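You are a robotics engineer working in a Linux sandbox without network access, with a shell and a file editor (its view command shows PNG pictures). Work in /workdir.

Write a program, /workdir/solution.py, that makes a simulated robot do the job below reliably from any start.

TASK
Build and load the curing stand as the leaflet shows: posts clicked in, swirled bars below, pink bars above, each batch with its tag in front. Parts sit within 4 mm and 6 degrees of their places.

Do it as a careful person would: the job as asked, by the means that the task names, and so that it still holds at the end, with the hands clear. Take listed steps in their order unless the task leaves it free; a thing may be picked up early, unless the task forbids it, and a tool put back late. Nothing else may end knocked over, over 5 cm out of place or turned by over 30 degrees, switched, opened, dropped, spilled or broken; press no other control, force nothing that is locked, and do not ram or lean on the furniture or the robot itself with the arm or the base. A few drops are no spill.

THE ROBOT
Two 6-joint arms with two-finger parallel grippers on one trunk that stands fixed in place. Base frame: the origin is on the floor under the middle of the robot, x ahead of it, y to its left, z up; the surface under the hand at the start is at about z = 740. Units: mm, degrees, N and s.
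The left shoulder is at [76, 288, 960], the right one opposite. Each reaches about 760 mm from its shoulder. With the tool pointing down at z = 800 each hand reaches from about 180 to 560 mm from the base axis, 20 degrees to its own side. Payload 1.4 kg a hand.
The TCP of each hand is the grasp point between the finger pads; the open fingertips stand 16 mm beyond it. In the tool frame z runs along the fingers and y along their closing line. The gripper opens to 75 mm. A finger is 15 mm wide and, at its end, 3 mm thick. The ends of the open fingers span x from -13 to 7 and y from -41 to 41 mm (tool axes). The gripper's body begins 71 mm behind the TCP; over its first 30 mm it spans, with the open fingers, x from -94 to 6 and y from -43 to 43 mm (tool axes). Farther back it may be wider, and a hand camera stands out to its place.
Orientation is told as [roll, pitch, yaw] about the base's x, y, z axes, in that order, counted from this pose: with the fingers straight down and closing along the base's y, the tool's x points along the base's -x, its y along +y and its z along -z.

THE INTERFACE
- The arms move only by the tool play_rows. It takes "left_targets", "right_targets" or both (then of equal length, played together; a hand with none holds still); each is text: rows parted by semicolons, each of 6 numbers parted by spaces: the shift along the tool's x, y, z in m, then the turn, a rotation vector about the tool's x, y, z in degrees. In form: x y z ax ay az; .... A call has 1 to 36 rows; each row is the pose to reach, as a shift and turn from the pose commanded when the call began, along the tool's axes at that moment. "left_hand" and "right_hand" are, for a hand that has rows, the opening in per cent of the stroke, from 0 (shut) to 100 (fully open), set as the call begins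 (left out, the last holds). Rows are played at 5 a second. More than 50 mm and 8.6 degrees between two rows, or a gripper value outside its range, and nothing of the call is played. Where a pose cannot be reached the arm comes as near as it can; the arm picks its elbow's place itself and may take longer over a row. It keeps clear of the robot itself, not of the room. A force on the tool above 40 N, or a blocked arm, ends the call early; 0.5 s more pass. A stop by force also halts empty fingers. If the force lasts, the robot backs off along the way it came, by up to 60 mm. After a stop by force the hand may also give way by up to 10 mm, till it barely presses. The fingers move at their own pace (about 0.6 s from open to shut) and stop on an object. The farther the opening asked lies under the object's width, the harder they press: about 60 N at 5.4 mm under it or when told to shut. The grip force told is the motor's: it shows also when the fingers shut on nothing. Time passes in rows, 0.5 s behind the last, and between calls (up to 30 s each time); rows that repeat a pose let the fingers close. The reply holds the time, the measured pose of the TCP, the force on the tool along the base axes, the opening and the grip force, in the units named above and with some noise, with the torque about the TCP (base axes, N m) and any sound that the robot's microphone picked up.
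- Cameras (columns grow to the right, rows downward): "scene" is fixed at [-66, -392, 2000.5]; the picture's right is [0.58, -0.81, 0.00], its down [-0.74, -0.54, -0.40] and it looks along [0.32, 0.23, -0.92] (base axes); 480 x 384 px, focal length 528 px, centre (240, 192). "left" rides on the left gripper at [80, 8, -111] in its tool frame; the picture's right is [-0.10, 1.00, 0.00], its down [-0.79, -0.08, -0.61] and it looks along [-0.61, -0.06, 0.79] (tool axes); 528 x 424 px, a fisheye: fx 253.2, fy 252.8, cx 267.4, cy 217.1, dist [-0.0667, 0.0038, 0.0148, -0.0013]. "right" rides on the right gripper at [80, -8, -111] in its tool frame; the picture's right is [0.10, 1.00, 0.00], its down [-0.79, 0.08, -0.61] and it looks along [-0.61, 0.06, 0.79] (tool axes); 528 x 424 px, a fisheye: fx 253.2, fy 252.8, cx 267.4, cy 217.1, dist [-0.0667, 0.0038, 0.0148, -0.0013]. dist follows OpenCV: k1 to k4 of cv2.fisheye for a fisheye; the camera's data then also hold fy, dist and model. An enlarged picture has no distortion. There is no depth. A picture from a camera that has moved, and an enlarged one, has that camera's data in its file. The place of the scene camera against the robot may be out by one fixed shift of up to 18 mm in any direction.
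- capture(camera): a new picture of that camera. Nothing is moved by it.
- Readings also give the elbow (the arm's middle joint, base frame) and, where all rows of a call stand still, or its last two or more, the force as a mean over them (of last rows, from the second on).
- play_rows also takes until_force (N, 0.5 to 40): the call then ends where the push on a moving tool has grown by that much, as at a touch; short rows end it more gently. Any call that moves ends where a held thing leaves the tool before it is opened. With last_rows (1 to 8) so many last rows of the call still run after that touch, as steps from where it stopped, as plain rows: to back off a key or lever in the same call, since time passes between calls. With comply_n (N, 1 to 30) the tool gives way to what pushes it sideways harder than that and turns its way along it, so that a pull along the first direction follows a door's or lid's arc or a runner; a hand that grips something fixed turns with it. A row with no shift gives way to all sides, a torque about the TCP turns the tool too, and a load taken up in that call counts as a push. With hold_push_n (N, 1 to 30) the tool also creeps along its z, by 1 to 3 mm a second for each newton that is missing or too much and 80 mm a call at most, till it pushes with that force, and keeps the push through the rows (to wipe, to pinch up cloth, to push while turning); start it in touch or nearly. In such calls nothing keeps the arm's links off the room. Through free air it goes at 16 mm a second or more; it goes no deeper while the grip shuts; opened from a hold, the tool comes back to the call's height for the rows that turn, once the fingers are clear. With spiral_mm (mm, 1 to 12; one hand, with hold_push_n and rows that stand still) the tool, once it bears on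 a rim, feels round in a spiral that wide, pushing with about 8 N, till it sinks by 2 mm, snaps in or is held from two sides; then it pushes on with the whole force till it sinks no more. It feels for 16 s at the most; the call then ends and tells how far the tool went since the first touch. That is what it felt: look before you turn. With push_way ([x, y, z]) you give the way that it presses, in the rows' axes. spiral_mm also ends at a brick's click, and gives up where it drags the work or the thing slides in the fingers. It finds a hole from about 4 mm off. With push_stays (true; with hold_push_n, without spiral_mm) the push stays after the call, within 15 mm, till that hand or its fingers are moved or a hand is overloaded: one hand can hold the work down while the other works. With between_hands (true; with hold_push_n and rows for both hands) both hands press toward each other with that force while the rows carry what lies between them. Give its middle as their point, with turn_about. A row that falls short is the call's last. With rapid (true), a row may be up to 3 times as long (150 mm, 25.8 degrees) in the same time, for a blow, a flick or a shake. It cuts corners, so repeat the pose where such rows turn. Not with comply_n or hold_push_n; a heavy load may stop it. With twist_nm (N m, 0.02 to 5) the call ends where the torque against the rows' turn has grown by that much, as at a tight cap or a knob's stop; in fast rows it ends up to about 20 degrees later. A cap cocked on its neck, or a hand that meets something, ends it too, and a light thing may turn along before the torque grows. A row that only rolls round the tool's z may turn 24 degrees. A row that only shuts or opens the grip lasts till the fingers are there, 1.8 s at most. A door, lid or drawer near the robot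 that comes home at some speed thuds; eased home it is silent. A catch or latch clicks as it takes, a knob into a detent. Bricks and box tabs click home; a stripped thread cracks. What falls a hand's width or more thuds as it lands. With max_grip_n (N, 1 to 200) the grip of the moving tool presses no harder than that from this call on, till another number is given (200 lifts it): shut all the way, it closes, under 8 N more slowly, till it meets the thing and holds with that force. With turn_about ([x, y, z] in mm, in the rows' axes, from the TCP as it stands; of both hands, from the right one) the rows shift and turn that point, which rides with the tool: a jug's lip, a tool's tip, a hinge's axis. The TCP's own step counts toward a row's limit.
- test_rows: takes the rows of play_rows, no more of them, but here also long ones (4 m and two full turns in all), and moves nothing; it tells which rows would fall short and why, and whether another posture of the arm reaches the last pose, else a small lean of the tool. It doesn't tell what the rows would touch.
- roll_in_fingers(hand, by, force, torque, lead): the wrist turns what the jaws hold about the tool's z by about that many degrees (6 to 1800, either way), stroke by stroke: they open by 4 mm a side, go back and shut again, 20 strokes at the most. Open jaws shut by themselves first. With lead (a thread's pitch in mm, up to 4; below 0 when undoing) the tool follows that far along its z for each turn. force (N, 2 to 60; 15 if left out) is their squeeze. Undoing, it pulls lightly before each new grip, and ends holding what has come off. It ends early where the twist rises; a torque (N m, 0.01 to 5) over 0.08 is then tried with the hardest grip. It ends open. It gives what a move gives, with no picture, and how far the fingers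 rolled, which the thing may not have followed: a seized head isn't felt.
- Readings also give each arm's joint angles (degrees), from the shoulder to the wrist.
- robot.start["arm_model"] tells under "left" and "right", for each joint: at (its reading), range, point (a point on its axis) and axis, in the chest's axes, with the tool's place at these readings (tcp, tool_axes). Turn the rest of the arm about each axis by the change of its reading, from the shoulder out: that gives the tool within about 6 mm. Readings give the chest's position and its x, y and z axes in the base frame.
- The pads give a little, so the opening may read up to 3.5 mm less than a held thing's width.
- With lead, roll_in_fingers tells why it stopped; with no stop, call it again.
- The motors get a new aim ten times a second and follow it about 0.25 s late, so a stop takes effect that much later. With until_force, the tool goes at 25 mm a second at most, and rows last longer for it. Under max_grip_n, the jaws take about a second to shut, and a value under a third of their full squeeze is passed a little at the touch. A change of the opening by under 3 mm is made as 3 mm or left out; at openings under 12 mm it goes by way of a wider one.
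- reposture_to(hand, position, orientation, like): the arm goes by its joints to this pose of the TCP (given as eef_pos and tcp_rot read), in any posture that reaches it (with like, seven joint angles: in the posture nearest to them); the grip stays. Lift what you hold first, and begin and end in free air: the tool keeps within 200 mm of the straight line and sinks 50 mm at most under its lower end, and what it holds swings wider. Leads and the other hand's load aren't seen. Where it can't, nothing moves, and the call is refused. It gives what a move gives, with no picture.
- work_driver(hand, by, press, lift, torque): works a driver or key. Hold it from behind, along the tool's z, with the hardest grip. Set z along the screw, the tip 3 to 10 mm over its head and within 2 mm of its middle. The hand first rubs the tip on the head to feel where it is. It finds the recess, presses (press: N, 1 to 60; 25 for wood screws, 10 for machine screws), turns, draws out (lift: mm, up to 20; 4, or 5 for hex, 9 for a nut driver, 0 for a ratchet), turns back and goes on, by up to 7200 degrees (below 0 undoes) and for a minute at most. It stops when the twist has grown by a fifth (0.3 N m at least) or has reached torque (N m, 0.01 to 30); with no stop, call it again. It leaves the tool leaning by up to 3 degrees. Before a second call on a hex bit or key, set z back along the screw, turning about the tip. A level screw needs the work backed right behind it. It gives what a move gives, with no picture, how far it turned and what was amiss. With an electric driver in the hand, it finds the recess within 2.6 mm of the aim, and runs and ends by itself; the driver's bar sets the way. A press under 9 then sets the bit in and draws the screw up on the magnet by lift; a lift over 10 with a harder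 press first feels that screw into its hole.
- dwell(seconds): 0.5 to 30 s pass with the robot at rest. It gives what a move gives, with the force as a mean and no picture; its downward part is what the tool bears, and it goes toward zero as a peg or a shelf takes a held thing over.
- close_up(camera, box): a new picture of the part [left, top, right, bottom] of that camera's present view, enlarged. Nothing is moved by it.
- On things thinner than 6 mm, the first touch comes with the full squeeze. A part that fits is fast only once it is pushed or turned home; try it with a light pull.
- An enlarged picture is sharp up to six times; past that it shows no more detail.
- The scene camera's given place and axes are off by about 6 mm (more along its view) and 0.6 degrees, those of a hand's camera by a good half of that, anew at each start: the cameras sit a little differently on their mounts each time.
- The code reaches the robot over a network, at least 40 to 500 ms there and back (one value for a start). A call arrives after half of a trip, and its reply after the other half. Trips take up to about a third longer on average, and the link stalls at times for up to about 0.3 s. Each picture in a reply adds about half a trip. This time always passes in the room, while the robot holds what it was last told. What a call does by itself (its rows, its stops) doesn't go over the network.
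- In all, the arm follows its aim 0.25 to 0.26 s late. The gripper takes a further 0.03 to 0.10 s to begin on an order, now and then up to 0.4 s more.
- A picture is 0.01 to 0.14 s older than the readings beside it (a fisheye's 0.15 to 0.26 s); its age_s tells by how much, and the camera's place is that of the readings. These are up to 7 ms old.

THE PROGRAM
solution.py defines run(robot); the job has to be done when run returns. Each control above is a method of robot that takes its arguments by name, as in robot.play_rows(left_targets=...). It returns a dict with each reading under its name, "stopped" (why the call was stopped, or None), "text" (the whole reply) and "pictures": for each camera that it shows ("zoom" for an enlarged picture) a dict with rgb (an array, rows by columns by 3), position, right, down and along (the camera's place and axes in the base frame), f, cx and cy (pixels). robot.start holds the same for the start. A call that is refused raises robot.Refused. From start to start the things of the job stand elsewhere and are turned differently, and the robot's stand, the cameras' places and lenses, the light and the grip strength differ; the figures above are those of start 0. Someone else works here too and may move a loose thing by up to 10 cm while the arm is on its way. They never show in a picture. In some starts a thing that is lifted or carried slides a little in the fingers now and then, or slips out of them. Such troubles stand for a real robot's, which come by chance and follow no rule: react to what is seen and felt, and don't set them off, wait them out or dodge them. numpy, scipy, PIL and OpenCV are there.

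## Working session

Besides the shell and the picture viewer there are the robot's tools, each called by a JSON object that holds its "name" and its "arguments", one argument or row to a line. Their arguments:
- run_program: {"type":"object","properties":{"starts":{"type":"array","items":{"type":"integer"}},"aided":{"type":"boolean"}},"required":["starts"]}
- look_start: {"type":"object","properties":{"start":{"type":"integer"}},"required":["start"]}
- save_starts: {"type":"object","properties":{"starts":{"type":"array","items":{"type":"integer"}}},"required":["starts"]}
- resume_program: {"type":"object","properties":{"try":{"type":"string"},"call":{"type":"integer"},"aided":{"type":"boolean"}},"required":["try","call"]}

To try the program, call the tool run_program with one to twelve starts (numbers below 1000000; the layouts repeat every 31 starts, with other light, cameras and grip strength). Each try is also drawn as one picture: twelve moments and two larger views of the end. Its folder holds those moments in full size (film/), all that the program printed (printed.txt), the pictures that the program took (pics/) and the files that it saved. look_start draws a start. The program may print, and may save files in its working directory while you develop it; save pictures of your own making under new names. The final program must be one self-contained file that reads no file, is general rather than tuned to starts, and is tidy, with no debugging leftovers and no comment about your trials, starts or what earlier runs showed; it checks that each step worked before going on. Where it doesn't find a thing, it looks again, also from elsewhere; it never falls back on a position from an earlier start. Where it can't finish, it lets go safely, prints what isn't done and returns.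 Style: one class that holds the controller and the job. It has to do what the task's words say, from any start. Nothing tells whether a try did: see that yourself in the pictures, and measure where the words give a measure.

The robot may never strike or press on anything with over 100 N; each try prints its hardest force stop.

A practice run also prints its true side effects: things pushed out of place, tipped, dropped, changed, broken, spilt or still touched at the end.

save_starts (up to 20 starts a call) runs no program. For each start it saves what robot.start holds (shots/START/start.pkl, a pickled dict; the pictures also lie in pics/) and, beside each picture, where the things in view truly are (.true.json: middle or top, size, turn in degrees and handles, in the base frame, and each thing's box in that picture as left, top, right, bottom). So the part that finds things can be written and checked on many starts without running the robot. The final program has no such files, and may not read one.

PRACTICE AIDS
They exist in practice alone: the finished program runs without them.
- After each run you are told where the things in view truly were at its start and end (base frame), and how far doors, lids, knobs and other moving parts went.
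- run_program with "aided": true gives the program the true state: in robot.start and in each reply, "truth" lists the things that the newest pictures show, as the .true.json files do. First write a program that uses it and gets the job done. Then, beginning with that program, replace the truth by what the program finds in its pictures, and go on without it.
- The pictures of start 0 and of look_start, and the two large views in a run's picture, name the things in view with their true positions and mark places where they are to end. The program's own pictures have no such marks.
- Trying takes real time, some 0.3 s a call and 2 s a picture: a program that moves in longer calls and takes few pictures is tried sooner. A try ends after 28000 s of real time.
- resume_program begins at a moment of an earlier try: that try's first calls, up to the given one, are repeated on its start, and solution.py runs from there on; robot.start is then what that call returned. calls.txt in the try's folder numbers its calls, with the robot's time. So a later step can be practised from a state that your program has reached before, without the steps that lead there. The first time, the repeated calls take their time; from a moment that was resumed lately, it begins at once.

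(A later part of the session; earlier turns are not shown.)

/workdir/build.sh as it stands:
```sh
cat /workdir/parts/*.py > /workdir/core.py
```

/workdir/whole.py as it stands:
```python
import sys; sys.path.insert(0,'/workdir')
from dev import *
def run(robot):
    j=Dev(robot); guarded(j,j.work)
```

```bash
cd /workdir && sed -n 1,250p parts/f_job.py
```

```text
    # ------------------------------------------------------------ planning a transfer

    def grasps(self, part, goal, awkward):
        """Ways to hold a part, the likeliest first; awkward ones (1 or 2) are off its middle, by the fingertips or steep.

        Each gives the hand, the part's turn at the pick and at the goal (it looks the same either way),
        the tool's pose in the part's frame, and how far the tool leans sideways at the pick."""
        def grasp(tilt, shift=(0, 0, 0), yaw=0):
            R = tool_turn(yaw, tilt)
            return pose(np.array([0, 0, part.style.height]) + shift - R @ PAD, R)

        def bearing(hand, T):
            return np.degrees(np.arctan2(*(T[:3, 3] - shoulder(hand))[1::-1])) - heading(T)

        hands = sorted(SIDE, key=lambda hand: -SIDE[hand] * (part.T[1, 3] + goal[1, 3]))
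        if part.kind == 'post':
            swings = (0, 25, -25, 50, -50)
            return [(hand, bearing(hand, part.T) + a, bearing(hand, goal) + b, grasp(tilt), 0)
                    for tilt, hand, b, a in product((43, 50) if awkward else (15, 22, 29, 36), hands, swings, swings)]
        if part.kind == 'green shelf':
            return [(hand, 0, 0, grasp(tilt, (0, 48 * SIDE[hand] if awkward else 0, 0)), 0)
                    for tilt, hand in product((10, 5, 15, 0, 20, -5), hands)]
        if part.style is FACE_STYLE:
            return [(hand, 0, 0, grasp(tilt, (0, -15, 0), 90), -lean) for lean, tilt, hand in
                    product((15, 18) if awkward else (0, 3, 6, 9, 12), (35, 40, 10, 0) if awkward == 2 else (25, 20, 30), hands)]
        if 'tag' in part.kind:
            return [(hand, 0, 0, grasp(tilt), lean) for lean, tilt, hand in
                    product((3, -3, 9, -9) if awkward else (0, 6, -6), (20, 25, 15, 30, 35, 40), hands)]
        shifts = ((0, 0, 9), (-20, 0, 9), (20, 0, 9)) if awkward else ((0, 0, 0),)
        leans = (17, -17, 21, -21) if awkward == 2 else (0, 7, -7, 14, -14)
        return [(hand, flip, 0, grasp(tilt, shift), lean) for lean, shift, tilt, hand, flip in
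                product(leans, shifts, (10, 20, 0, 28, -10, 35), hands, (0, 180))]

    def suits(self, plan, spare):
        """Whether the arm reaches both ends of a plan, and the fingers fit there, with that much to spare."""
        hand, style = plan.hand, plan.part.style
        pick, place = plan.part.T @ plan.taking, plan.base.T @ plan.seat @ plan.grasp
        entry = plan.base.T @ self.mouth(plan.part.kind, plan.seat) @ plan.grasp
        if not all(self.reaches(hand, tool, margin + spare) for tool, margin in (
                (pick, 2), (place, 4), (entry, 3), (raised(pick, style.clear), -1), (raised(entry, 15), 1))):
            return False
        itself, points = solids([(plan.part.T, BOXES[plan.part.kind])]), hand_points(plan.opening)
        return (all(gap(apply(raised(pick, z), points), itself) >= min(2.2 + spare / 3, 3.8, style.room) for z in (0, 10, 20))
                and all(self.clearance(hand, raised(T, z), hand_points(opening), plan.others) >= min(spare, style.room)
                        for T, opening in ((pick, plan.opening), (place, style.width + 8), (entry, style.width)) for z in (0, 15, 30)))

    def plan(self, parts, base, *seats):
        """A way to bring one of the parts to one of the seats on the base, with room to spare if there is any; else None."""
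        demands = (8, 0), (5, 0), (2.5, 0), (4, 1), (2, 1), (2, 2), (0.5, 0), (0.5, 1), (0.5, 2)
        for (spare, awkward), part, seat in product(demands, parts, seats):
            style, others = part.style, self.obstacles(part)
            for hand, turn, end_turn, grasp, lean in self.grasps(part, base.T @ seat, awkward):
                pad = apply(grasp, PAD)
                leaning = nudged(pose(pad), np.r_[0, 0, 0, lean * np.cross(grasp[:3, 1], [0, 0, 1])]) @ pose(-pad)
                plan = Bag(hand=hand, part=part, base=base, seat=seat @ pose(R=rz(end_turn)), turn=pose(R=rz(turn)), grasp=grasp,
                           taking=pose(R=rz(turn)) @ leaning @ grasp, spare=spare, others=others)
                ends = part.T @ plan.taking, base.T @ plan.seat @ grasp
                if any(joint_margin(joints(hand, T)) < -12 for T in ends):
                    continue
                for plan.opening in style.width + np.array([16, 13, 10, 8, 20]):
                    if self.suits(plan, spare):
                        if self.route(hand, *(raised(T, style.depth + 10) for T in ends), self.loaded_hand(part, inv(grasp)), others):
                            self.note('plan', part.kind, part.number, hand, 'turn', turn, end_turn, 'tilt', np.degrees(np.arcsin(grasp[:3, 2] @ np.cross(grasp[:3, 1], [0, 0, 1]))), 'lean', lean, 'at', pad, 'open', plan.opening, 'spare', spare)
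                            return plan
                        break
        return None

    # ------------------------------------------------------------ taking and setting parts

    def follow(self, view, part):
        """Refits a part that stands where it was last seen; False if it is not there."""
        if part.number < len(self.marks):
            return view.support.get(part.kind, 0) > 0.7
        fits = []
        for wide in (1, 3):
            T, support = self.fit([view], part, part.T, part.style.spread * wide)
            self.note('follow', part.kind, part.number, offset(part.T, T), support)
            fits.append((support - 0.02 * (wide - 1), T))
            if support > 0.8:
                break
        support, T = max(fits, key=lambda fit: fit[0])
        if support > PROOF[part.kind]:
            self.set_at(part, part.base, T)
        return support > PROOF[part.kind]

    def approach(self, plan):
        """Looks at the part from just above it; False if the plan no longer suits what is seen."""
        hand, part, style = plan.hand, plan.part, plan.part.style
        self.travel(hand, raised(part.T @ plan.taking, style.clear), plan.opening)
        view = self.look(hand)
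        if not self.follow(view, part):
            raise Trouble('the %s is not where it was' % part.kind, part)
        for other in self.parts:
            if other is not part and other.T is not None and other.base is self.table and np.linalg.norm(offset(other.T, part.T)[:3]) < 90:
                self.follow(view, other)
        plan.others = self.obstacles(part)
        return np.linalg.norm(offset(view.tool, raised(part.T @ plan.taking, style.clear))[:3]) < 12 and self.suits(plan, 0.6 * min(plan.spare, 5))

    def check_grip(self, view, part):
        """Refits the held part: as a rule it has hardly moved; else it has slid down, or else it has turned."""
        play, start, best = part.style.play, view.tool @ part.grip, 0.5
        wide = np.maximum(3 * play, (4, 0, 0, 0, 6, 0))
        for slide, spread, enough in ((0, play, 1), (6, play, 0.88), (12, play, 0.88), (0, wide, 0.6), (10, wide, 0.6)):
            if best < enough:
                T, support = self.fit([view], part, raised(start, -slide), spread, apply(view.tool, PAD))
                if support > best + 0.07:
                    self.note('grip', part.kind, offset(start, T), support)
                    part.grip, best = inv(view.tool) @ T, support

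    def sight(self, view, part, base):
        """Measures the held part and its base in one view; gives the base's pose as the tool's readings would have it."""
        view.tool = self.true_pose(part.hand)
        self.check_grip(view, part)
        under = base.T if base is self.table else self.fit([view], base, base.T, (1.5, 1.5, 2, 0.3, 0.3, 0.3))[0]
        if part.style.narrow:
            close, play = self.enlarged(view, self.foot(part)), part.style.play.clip(0, (0.3, 0.3, 0.3, 0.3, 1, 0.3))
            T = self.fit([close], part, view.tool @ part.grip, play, apply(view.tool, PAD))[0]
            if base is not self.table:
                under = self.fit([close], base, under, (0.3, 0.3, 0.03, 0.01, 0.01, 0.02))[0]
            self.note('close', offset(view.tool @ part.grip, T), offset(base.T, under)[:3])
            self.zoomed(close, part, T, base, under)
            part.grip = inv(view.tool) @ T
        return under

    def zoomed(self, *a):
        pass

    def foot(self, part):
        return apply(self.true_pose(part.hand) @ part.grip, (0, 0, -part.style.foot))

    def take(self, plan):
        hand, part, style, aside = plan.hand, plan.part, plan.part.style, np.zeros(3)

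        def pick(height=0.0):
            return raised(part.T @ plan.taking, height)

        for _ in range(3):
            self.trim(hand, pose(aside) @ pick(style.clear), 1.5 * GRASP_SLACK)
            self.glide(hand, [raised(self.true_pose(hand), pick()[2, 3] - self.true_pose(hand)[2, 3])], 15)
            miss, across = offset(pick(), self.true_pose(hand)), unit(pick()[:3, 1] * [1, 1, 0])
            if miss[2] < 9:
                break
            self.note('BLOCKED', miss)
            aside = across * np.clip((aside - 0.6 * miss[:3]) @ across, -3, 3)
            self.glide(hand, [pose(aside) @ pick(style.clear)], 15)
        else:
            raise Trouble('the fingers do not pass the %s' % part.kind, part)
        self.trim(hand, pick(), GRASP_SLACK, pulses=5)
        self.note('at grasp', offset(pick(), self.true_pose(hand)))
        step = offset(inv(plan.taking) @ plan.turn, inv(self.true_pose(hand)) @ part.T @ plan.turn) * [1, 0, 1, 0, 1, 0]
        self.set_fingers(hand, 0, style.force)
        self.note('closed', self.opening(hand), self.reply[hand + '_grip_force'])
        if not 0.5 * style.width < self.opening(hand) < style.width + 2:
            self.set_fingers(hand, plan.opening)
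            self.glide(hand, [pick(style.clear)], 15)
            raise Trouble('the fingers missed the %s' % part.kind, part)
        plan.source, from_table = pick(), part.base is self.table
        part.hand, part.grip, part.base, part.done = hand, nudged(inv(plan.grasp), step), None, False
        if part.kind == 'swirled bar':
            view = self.look(hand)
            if from_table:
                self.find_foot(view, part)
            self.learn_stripes(view, part)
        self.glide(hand, [raised(plan.source, style.depth + 10)], 8)

    def hover(self, part, mouth):
        """The tool's pose from which the shoulder alone would swing the held part down to a pose."""
        return self.swung(part.hand, mouth @ inv(part.grip), HOVER)

    @staticmethod
    def mouth(kind, seat):
        """Where a part enters its seat; a post leans, so that the hole's rim guides the edge of its peg."""
        style = STYLES[kind]
        if kind == 'post':
            return seat @ pose((-POST_SHORT, 0, 0), ry(POST_LEAN)) @ pose((0, 0, style.foot))
        return pose((BAR_AHEAD * ('bar' in kind), 0, style.depth)) @ seat

    def line_up(self, part, base, mouth, slack):
        """Steers the held part, by sight, over the mouth of its seat."""
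        hand = part.hand
        for k in range(6):
            view = self.look(hand)
            if base is not self.table and view.support.get(base.kind, 0) < 0.5:
                raise Trouble('the %s is not where it was' % base.kind, base)
            hover = self.hover(part, self.sight(view, part, base) @ mouth)
            tip = apply(part.grip, (0, 0, -part.style.foot))
            miss = self.misses(hand, self.read_pose(hand, hover), tip, True)[0]
            self.note('miss', miss)
            if k and (np.abs(miss) < 1.3 * slack).all():
                return
            if np.linalg.norm(miss * [1, 1, 0.5, 2, 2, 2]) > 12:
                self.travel(hand, raised(hover, 6))
            else:
                self.trim(hand, hover, slack, tip, True)

    def miss(self, part, T):
        """How far the held part is from a pose by the readings."""
        return offset(T, self.true_pose(part.hand) @ part.grip)

    def land(self, part, base, mouth):
        """Swings the lined-up part down and says whether it has entered.

        Resting on the rim it is at a known height, which shows how far its distance from the camera was misjudged."""
        hand, before = part.hand, np.inf
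        for _ in range(3):
            self.swing(hand, min(-7 - self.miss(part, base.T @ mouth)[2], -5))
            view = self.capture(hand)
            under = self.sight(view, part, base)
            miss = self.miss(part, under @ mouth)
            flex = miss[2] - self.miss(part, base.T @ mouth)[2]
            self.note('in', self.miss(part, base.T @ mouth), 'seen', miss, self.reply[hand + '_wrist_force'])
            if miss[2] < -3:
                return np.abs(miss[3:5]).max() < 5 and np.abs(miss[:2]).max() < (3 if part.style.narrow else 6)
            if flex > (0.8 if part.style.narrow else 1.6) or before - 0.7 < miss[2] < 1:
                ray = self.foot(part) - (view.tool @ view.mount)[:3, 3]
                if part.style.narrow and miss[2] < 7:
                    part.grip = inv(view.tool) @ pose(-ray * miss[2] / ray[2]) @ view.tool @ part.grip
                break
            before = miss[2]
        return False

    def feel_in(self, post, place):
        """Lands the leaning post, slides it on till its peg catches in the hole and rights it; says whether it has sunk in."""
        hand = post.hand
        for _ in range(3):
            height = self.foot(post)[2] - place[2, 3]
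            if height < 0.3:
                break
            self.swing(hand, -4 - height)
        q, start, ahead = self.angles(hand), self.foot(post), place[:3, 0]
        way = unit(ahead @ self.misses(hand, self.reading(hand), apply(post.grip, (0, 0, -PEG_DOWN)), False)[1][:3, 3:5])
        leads = [friction(q) * np.r_[0, 1, 0, way + 1.2 * rock * way[::-1] * [1, -1], 0] for rock in (0, 1, 1, -1, -1, 0)]
        for force in (1.0, 1.5, 2.0, 2.5, 3.0):
            self.play(hand, [self.aim_for(hand, q, lead, force * ahead - [0, 0, 3]) for lead in leads])
            self.note('slid', force, apply(inv(place), start), (self.foot(post) - start) @ place[:3, :3])
            if (self.foot(post) - start) @ ahead > 2.5:
                break
        upright = pose(self.foot(post) + [0, 0, PEG_DOWN - 3], place[:3, :3])
        self.glide(hand, [upright @ inv(post.grip)], 2.5, push=0.5 * ahead - [0, 0, 5])
        miss = self.miss(post, self.sight(self.capture(hand), post, self.bottom) @ inv(self.bottom.T) @ place)
        self.note('in', self.miss(post, place), 'seen', miss, self.reply[hand + '_wrist_force'])
        return miss[2] < PEG_DOWN - 4 and np.linalg.norm(miss[:2]) < 5

    def click_home(self, post, place):
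        """Presses a post that stands in its hole, ever harder, till it clicks."""
        hand = post.hand
        self.glide(hand, [place @ inv(post.grip)], 6)
        self.note('down', self.miss(post, place), self.reply[hand + '_wrist_force'])
        q, force = self.angles(hand), 0
        for more in (10, 17, 21, 25, 29, 33):
```

```bash
cd /workdir && sed -n 251,470p parts/f_job.py; cat dev.py
```

```text
            pressed = self.press(hand, q, np.r_[np.linspace(force, more, 4)[1:], more, more])
            force, clicked = more, 'snap' in self.reply['text']
            self.note('press', force, self.miss(post, place), self.reply[hand + '_wrist_force'], clicked)
            if clicked or not pressed:
                break
        if pressed:
            self.press(hand, self.angles(hand), np.linspace(force, 0, 6)[1:])
        return clicked

    def put(self, part, base, seat):
        """Lands the held part lightly on its seat, time and again and ever farther from the middle, until it goes in."""
        hand, style, mouth = part.hand, part.style, self.mouth(part.kind, seat)
        self.travel(hand, raised(self.hover(part, base.T @ mouth), 6))
        for aside in SEARCH * style.stride:
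            self.line_up(part, base, pose((*aside, 0)) @ mouth, style.slack)
            if part.kind == 'post':
                if self.feel_in(part, base.T @ seat) and self.click_home(part, base.T @ seat):
                    return
            elif self.land(part, base, mouth) and self.lower(part, base, seat):
                return
            height = self.miss(part, base.T @ mouth)[2]
            if height < -4 or part.kind == 'post':
                self.glide(hand, [raised(self.true_pose(hand), HOVER + 4 - height)], 10)
            else:
                self.swing(hand, max(HOVER + 2 - height, 5))
        raise Trouble('the %s does not go in' % part.kind)

    def stand(self, tag, seat):
        """Sets a tag down between the barely open fingers, and rights it with them till it is seen to stand by itself."""
        hand = tag.hand
        self.travel(hand, raised(self.table.T @ seat, 16) @ inv(tag.grip))
        for height in (8, 1.5):
            self.look(hand)
            self.trim(hand, raised(self.table.T @ seat, height) @ inv(tag.grip), np.array([4, 4, 1.5, 0.7, 0.7, 3]), pulses=6)
        self.note('stand', self.miss(tag, self.table.T @ seat), self.reply[hand + '_wrist_force'])
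        for _ in range(6):
            self.set_fingers(hand, CAGE)
            self.play(hand, [self.aim[hand]] * 3)
            view = self.capture(hand)
            close = self.enlarged(view, self.foot(tag))
            T, support = self.fit([close], tag, view.tool @ tag.grip, (1, 1, 1.5, 0.5, 2, 0.5), self.foot(tag))
            self.note('cage', self.opening(hand), offset(view.tool @ tag.grip, T), np.degrees(T[2, 0]), support)
            if support > 0.7 and abs(T[2, 0]) < np.radians(1.3):
                return
            self.set_fingers(hand, 0)
        raise Trouble('the %s does not stand' % tag.kind)

    def lower(self, part, base, seat):
        """Lowers a part that has entered its seat and says whether it has reached the bottom."""
        hand = part.hand
        for beyond in (2, 7):
            self.glide(hand, [raised(base.T @ seat, -beyond) @ inv(part.grip)], 6)
            self.note('down', self.miss(part, base.T @ seat), self.reply[hand + '_wrist_force'])
            if self.miss(part, base.T @ seat)[2] < 1.5:
                break
        miss = self.miss(part, self.sight(self.capture(hand), part, base) @ seat)
        self.note('seen', miss)
        return self.sits(part.kind, miss)

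    @staticmethod
    def sits(kind, miss):
        """Whether a part that misses its seat by so much is down in it at every corner."""
        rise = miss[2] + np.radians(np.abs(miss[3:5])) @ BOXES[kind][:, 1, 1::-1].max(0)
        return -3.5 < miss[2] and rise < 3.5 and np.linalg.norm(miss[:2]) < 4 and np.abs(miss[3:]).max() < 5

    def let_go(self, part, base, seat):
        """Opens the fingers, draws back and sees whether the part sits in its place."""
        hand, style = part.hand, part.style
        if base is self.table:
            T = inv(base.T) @ self.true_pose(hand) @ part.grip
            seat = pose((*T[:2, 3], seat[2, 3]), rz(heading(T)))
        part.hand = part.stripes = None
        self.set_in(part, base, seat)
        self.set_fingers(hand, style.width + (22 if base is self.table else 9))
        if part is self.green:
            self.doubt(part, 5 * LYING, afresh=True)
        self.doubt(self.bottom, LYING)
        self.glide(hand, [raised(self.true_pose(hand), style.clear)], 12)
        view = self.look(hand)
        if part.kind != 'post':
            self.check_seat(view, part)
        part.done = base is not self.table

    def check_seat(self, view, part):
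        """Raises Trouble unless the part is seen in its seat; another pose has to fit clearly better to be believed."""
        fits = [self.fit([view], part, part.T, spread) for spread in ((1, 1, 0.5, 0.5, 1, 1), (2, 2, 4, 4, 4, 3))]
        T, support = max(fits, key=lambda fit: fit[1] + 0.2 * self.sits(part.kind, offset(part.T, fit[0])))
        self.note('result', part.kind, offset(part.T, T), support)
        if support < PROOF[part.kind] - 0.1:
            raise Trouble('the %s is not seen in its place' % part.kind, part)
        if not self.sits(part.kind, offset(part.T, T)):
            self.set_at(part, part.base, T)
            raise Trouble('the %s sits badly' % part.kind)

    def transfer(self, planner):
        """Carries out what the planner proposes, asking it anew where a close look shows things otherwise."""
        if not self.held(self.task.hand):
            for k in range(5):
                plan = planner()
                if plan is None:
                    raise Trouble('no arm reaches')
                self.task = plan
                if k == 0:
                    self.checkpoint(plan.part.kind.replace(' ', '_'))
                if self.approach(plan):
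                    break
            self.take(plan)
        part, base, seat = self.task.part, self.task.base, self.task.seat
        if base is self.table:
            self.stand(part, seat)
        else:
            self.put(part, base, seat)
        self.let_go(part, base, seat)

    # ------------------------------------------------------------ the leaflet's steps

    def next_bar(self, shelf, kind):
        """Fills the pockets from the far end; a pocket beyond the first arm's reach is served by way of a nearer one."""
        seats, bars = [pose((0, y, POCKET_FLOOR + BAR[2])) for y in POCKETS], self.of_kind(kind)
        loose = sorted((bar for bar in bars if not bar.done), key=lambda bar: (bar.base is not shelf, bar.T[0, 3]))
        filled = {np.abs(POCKETS - bar.seat[1, 3]).argmin(): bar for bar in bars if bar.done}
        side = 1 if kind == BATCH['left'] else -1
        empty = sorted((k for k in range(6) if k not in filled), key=lambda k: side * k)
        passing = [bar for k, bar in filled.items() if side * k > side * empty[0]]
        plan = self.plan(passing + loose, shelf, seats[empty[0]])
        for k in empty[1:]:
            plan = plan or self.plan(loose, shelf, seats[k])
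        return plan

    def next_post(self):
        posts = self.of_kind('post')
        x, y = HOLES[sum(post.done for post in posts)]
        loose = sorted((post for post in posts if not post.done), key=lambda post: (post.base is self.rack, -y * post.T[1, 3]))
        return self.plan(loose, self.bottom, pose((x, y, SHELF_TOP)))

    def aside(self, tag):
        """A plan to stand a tag on the table: where the swirled bars were, or else beyond the pink ones."""
        def spots(xs, ys, yaws):
            return [pose((x, self.bottom.T[1, 3] + y, TABLE + TAG[2]), rz(yaw)) for y, x, yaw in product(ys, xs, yaws)]

        obstacles, room = self.obstacles(tag), lattice((-25, -35, 0), (25, 35, 30), 10)
        beyond = sorted(spots(range(355, 480, 20), range(-380, -345, 5), (-90,)), key=lambda T: -gap(apply(T, room), obstacles, 40.0))
        return self.plan([tag], self.table, *(inv(self.table.T) @ T for T in spots((325,), (245,), (0,)) + beyond[:3]))

    def fill(self, kind, planner, finished=lambda part: part.done):
        troubles = 0
        while not all(finished(part) for part in self.parts if part.kind == kind):
            try:
                self.transfer(planner)
            except Trouble as trouble:
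                self.note('TROUBLE', trouble)
                self.checkpoint('trouble')
                troubles += 1
                if troubles > 5:
                    raise
                self.recover(trouble.missing)

    def recover(self, missing):
        """Draws the working hand up, and looks for what has gone missing."""
        hand = self.task.hand
        self.glide(hand, [raised(self.true_pose(hand), np.clip(900 - self.true_pose(hand)[2, 3], 20, 50))], 12)
        if missing is None:
            self.look(hand)
        elif missing.number < len(self.marks):
            self.refind_mark(missing, hand)
        else:
            self.refind_part(missing, hand)

    def give_up(self):
        """Sets what is held down where it came from, and takes the hands away."""
        hand, part = self.task.hand, self.held(self.task.hand)
        if part:
            with suppress(Trouble):
                self.travel(hand, raised(self.task.source, part.style.depth + 10))
                self.glide(hand, [self.task.source], 8)
            part.hand = None
            self.set_fingers(hand, part.style.width + 12)
            self.glide(hand, [raised(self.true_pose(hand), part.style.clear)], 12)
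        self.rest()

    def rest(self):
        for hand in SIDE:
            self.travel(hand, REST[hand])

    def checkpoint(self, name):
        pass

    def build(self):
        bottom, green, slot = self.bottom, self.green, pose((SLOT_X, 0, SLOT_FLOOR + TAG[2]))
        swirl_tag, rose_tag = self.of_kind('swirl tag'), self.of_kind('rose tag')
        self.fill('swirled bar', lambda: self.next_bar(bottom, 'swirled bar'))
        self.fill('swirl tag', lambda: self.plan(swirl_tag, bottom, slot))
        # The built stand bars the way to the rack, so the rose tag waits on the table for its turn.
        rose_tag[0].style = FACE_STYLE
        self.fill('rose tag', lambda: self.aside(rose_tag[0]), lambda tag: tag.base is self.table)
        rose_tag[0].style = TAG_STYLE
        self.fill('post', self.next_post)
        self.fill('green shelf', lambda: self.plan([green], bottom, pose((0, 0, SHELF_TOP + POST_BODY))))
        self.fill('pink bar', lambda: self.next_bar(green, 'pink bar'))
        self.fill('rose tag', lambda: self.plan(rose_tag, green, slot))
        self.rest()

    def work(self):
        try:
            self.survey()
            self.build()
        except (Trouble, self.robot.Refused) as trouble:
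            self.note('GIVEUP', trouble)
            undone = Counter(PARTS) - Counter(part.kind for part in self.parts if part.done)
            print('Stopped because %s. Not in place: %s.' % (trouble, ', '.join('%s (%d)' % item for item in undone.items()) or 'nothing'))
            with suppress(Trouble, self.robot.Refused):
                self.give_up()
        else:
            print('The stand is built and loaded.')


def run(robot):
    Job(robot).work()
"""development wrapper: logs, overlays, checkpoints"""
import pickle,glob,time,os,traceback
import numpy as np
np.set_printoptions(precision=2,suppress=True,linewidth=220)
import core
from core import *
LOG=open('log.txt','w')
class Proxy:
    def __init__(s,r): s._r=r; s.n=0; s.start=r.start; s.Refused=r.Refused; s.truth=None
    def __getattr__(s,k):
        f=getattr(s._r,k)
        def g(**kw):
            s.n+=1; r=f(**kw)
            if 'truth' in r: s.truth=r['truth']
            return r
        return g
def fmt(x):
    if isinstance(x,dict): return ' '.join(f'{k[0]}{fmt(v)}' for k,v in x.items())
    if isinstance(x,(float,np.floating)): return '%.2f'%x
    if isinstance(x,(np.ndarray,list,tuple)):
        try: return '['+' '.join('%.1f'%v if abs(v)>=3 else '%.2f'%v for v in np.ravel(x))+']'
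        except Exception: return str(x)
    return str(x)
def draw(j,v,sc=2,extra=()):
    im=np.clip(v.image[:,:,::-1],0,255).astype(np.uint8); im=cv2.resize(im,None,fx=sc,fy=sc,interpolation=cv2.INTER_CUBIC)
    for p,T in [(p,j.pose_in(v,p)) for p in j.parts if p.T is not None]+list(extra):
        rows=j.showing(v,p,T)
        if not len(rows): continue
        w=borne_out(j.scan(v,rows,T,2)[0])
        for u,ww in zip(pixels_of(v,apply(T,rows[:,:3])),w):
            x,y=((u+.5)*sc).astype(int); im[max(y-1,0):y+1,max(x-1,0):x+1]=(255,0,0) if ww>.4 else (0,0,255)
    return im
class Dev(Job):
    def __init__(s,robot):
        s.pend=None; s.rec=[]
        super().__init__(Proxy(robot))
    def note(s,*w): print(s.robot.n,'%.0f'%s.reply['t'],*[fmt(x) for x in w],file=LOG,flush=True)
    def flush(s):
        if s.pend is not None:
            v,n=s.pend; s.pend=None
            cv2.imwrite('o%04d.jpg'%n,draw(s,v))
            rec=dict(vars(v)); rec['lens']={k:x for k,x in v.lens.items() if k!='rgb'}; rec['image']=np.clip(v.image,0,255).astype(np.uint8)
            pickle.dump((rec,s.snapshot()),open('v%04d.pkl'%n,'wb'))
    def view_from(s,h,pic):
        s.flush(); v=super().view_from(h,pic); s.pend=(v,s.robot.n); return v
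    def play(s,*a,**k):
        s.flush(); return super().play(*a,**k)
    def register(s,v,g=None):
        pre=s.true_pose(v.hand,v.read); super().register(v,g); s.note('look',v.hand,v.tool[:3,3],'jump',offset(pre,v.tool),v.support)
    def snapshot(s):
        d={k:v for k,v in vars(s).items() if k not in('robot','pend','rec')}; d['reply']={k:v for k,v in s.reply.items() if k!='pictures'}; return d
    def checkpoint(s,name):
        s.flush(); pickle.dump(s.snapshot(),open('ck%04d_%s.pkl'%(s.robot.n,name),'wb')); s.note('CHECKPOINT',name)
    @classmethod
    def restore(cls,robot,path):
        s=cls.__new__(cls); vars(s).update(pickle.load(open(path,'rb'))); s.pend=None; s.robot=Proxy(robot); s.defaults(); s.robot.n=int(os.path.basename(path)[2:6]); return s
    def zoomed(s,v,part,T,base,under):
        im=np.clip(v.image[:,:,::-1],0,255).astype(np.uint8).copy()
        for p,X in ((part,T),(base,under))[:2-(base is s.table)]:
            rows=s.showing(v,p,X)
            if len(rows):
                for u,w in zip(pixels_of(v,apply(X,rows[:,:3])),borne_out(s.scan(v,rows,X,2)[0])): im[int(u[1]+.5),int(u[0]+.5)]=(255,255,0) if w>.4 else (0,0,255)
        cv2.imwrite('z%04d.png'%s.robot.n,im)
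        rec=dict(vars(v)); rec['lens']={k:x for k,x in v.lens.items() if k!='rgb'}; rec['image']=np.clip(v.image,0,255).astype(np.uint8); rec['partT']=T; rec['under']=under
        pickle.dump((rec,s.snapshot()),open('v%04d.pkl'%s.robot.n,'wb'))
    def pulsed(s,h,q,step,pulse): s.note('  pulse',step,s.angles(h)-q)
    def defaults(s):
        for k,v in dict(aim_doubt={hand: 4*LOST_AIM for hand in SIDE},stickiness={hand: np.array([0.15, 0.05, 0, 0, 0, 0]) for hand in SIDE}).items():
            if not hasattr(s,k): setattr(s,k,v)
def guarded(j,f):
    try: f()
    except Exception: traceback.print_exc(file=LOG); LOG.flush(); print(traceback.format_exc().split('\n')[-2][-150:])
    j.flush(); j.checkpoint('end')
```

```bash
cd /workdir && sh build.sh && cp whole.py solution.py && cp core.py core_run039.py && cat st.py lg.sh
```

```text
"""one line per transfer; -k regex filters on the part"""
import sys,re,os
K=os.environ.get('K','.')
for run in sys.argv[1:]:
    print(run); cur=None
    def out():
        if cur and (re.search(K,cur['what']) or cur['x']): print(' %s %s t%d L%d p%d | in %s | dn %s%s | res %s %s'%(cur['n'],cur['what'],cur['t1']-cur['t0'],cur['looks'],cur['p'],' '.join(cur['in']),' '.join(cur['down']),cur['press'],cur['res'],' '.join(cur['x'])))
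    for l in open(run+'/log.txt'):
        w=l.split()
        if len(w)<3 or not w[0].isdigit(): continue
        v=[[float(x) for x in m.split()] for m in re.findall(r'\[([-\d. ]+)\]',l)]
        if w[2]=='plan':
            out(); i=w.index('turn'); cur=dict(n=w[0],what='%s%s%s t%.0f'%(w[3][:4]+(w[4][0] if not w[4].isdigit() else ''),w[i-2],w[i-1][0].upper(),float(w[i+4])),t0=int(w[1]),t1=0,looks=0,p=0,res='',x=[],down=[],press=''); cur['in']=[]
        if not cur:
            if w[2]=='TROUBLE': print(' ',l.strip())
            continue
        cur['t1']=int(w[1])
        if w[2]=='look': cur['looks']+=1
        if w[2]=='pulse': cur['p']+=1
        if w[2]=='in': cur['in'].append('%.1f,%.1f,%.0f'%tuple(v[1][:3]))
        if w[2]=='down': cur['down'].append('%.0f'%v[0][2])
        if w[2]=='press' and w[-1]=='True': cur['press']+=' snap%s'%w[3]
        if w[2]=='result': cur['res']='%.0f,%.0f,%.0f %s'%(*v[0][:3],w[-1])
        if w[2] in('STOP','SHORT','TROUBLE') and 'snap' not in l: cur['x'].append(' '.join(w[2:11]) if w[2]!='SHORT' else w[2])
    out()
#!/bin/sh
# lg.sh run [from] [to] : compact log
awk -v a=${2:-0} -v b=${3:-99999} '($1~/^[0-9]+$/) && $1>=a && $1<=b' $1/log.txt | grep -v -E "${X:- glide | pulse | look |CHECKPOINT}" | sed -e 's/\([ [-]\)0\.\([0-9]\)/\1.\2/g' | cut -c1-${W:-200}
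```

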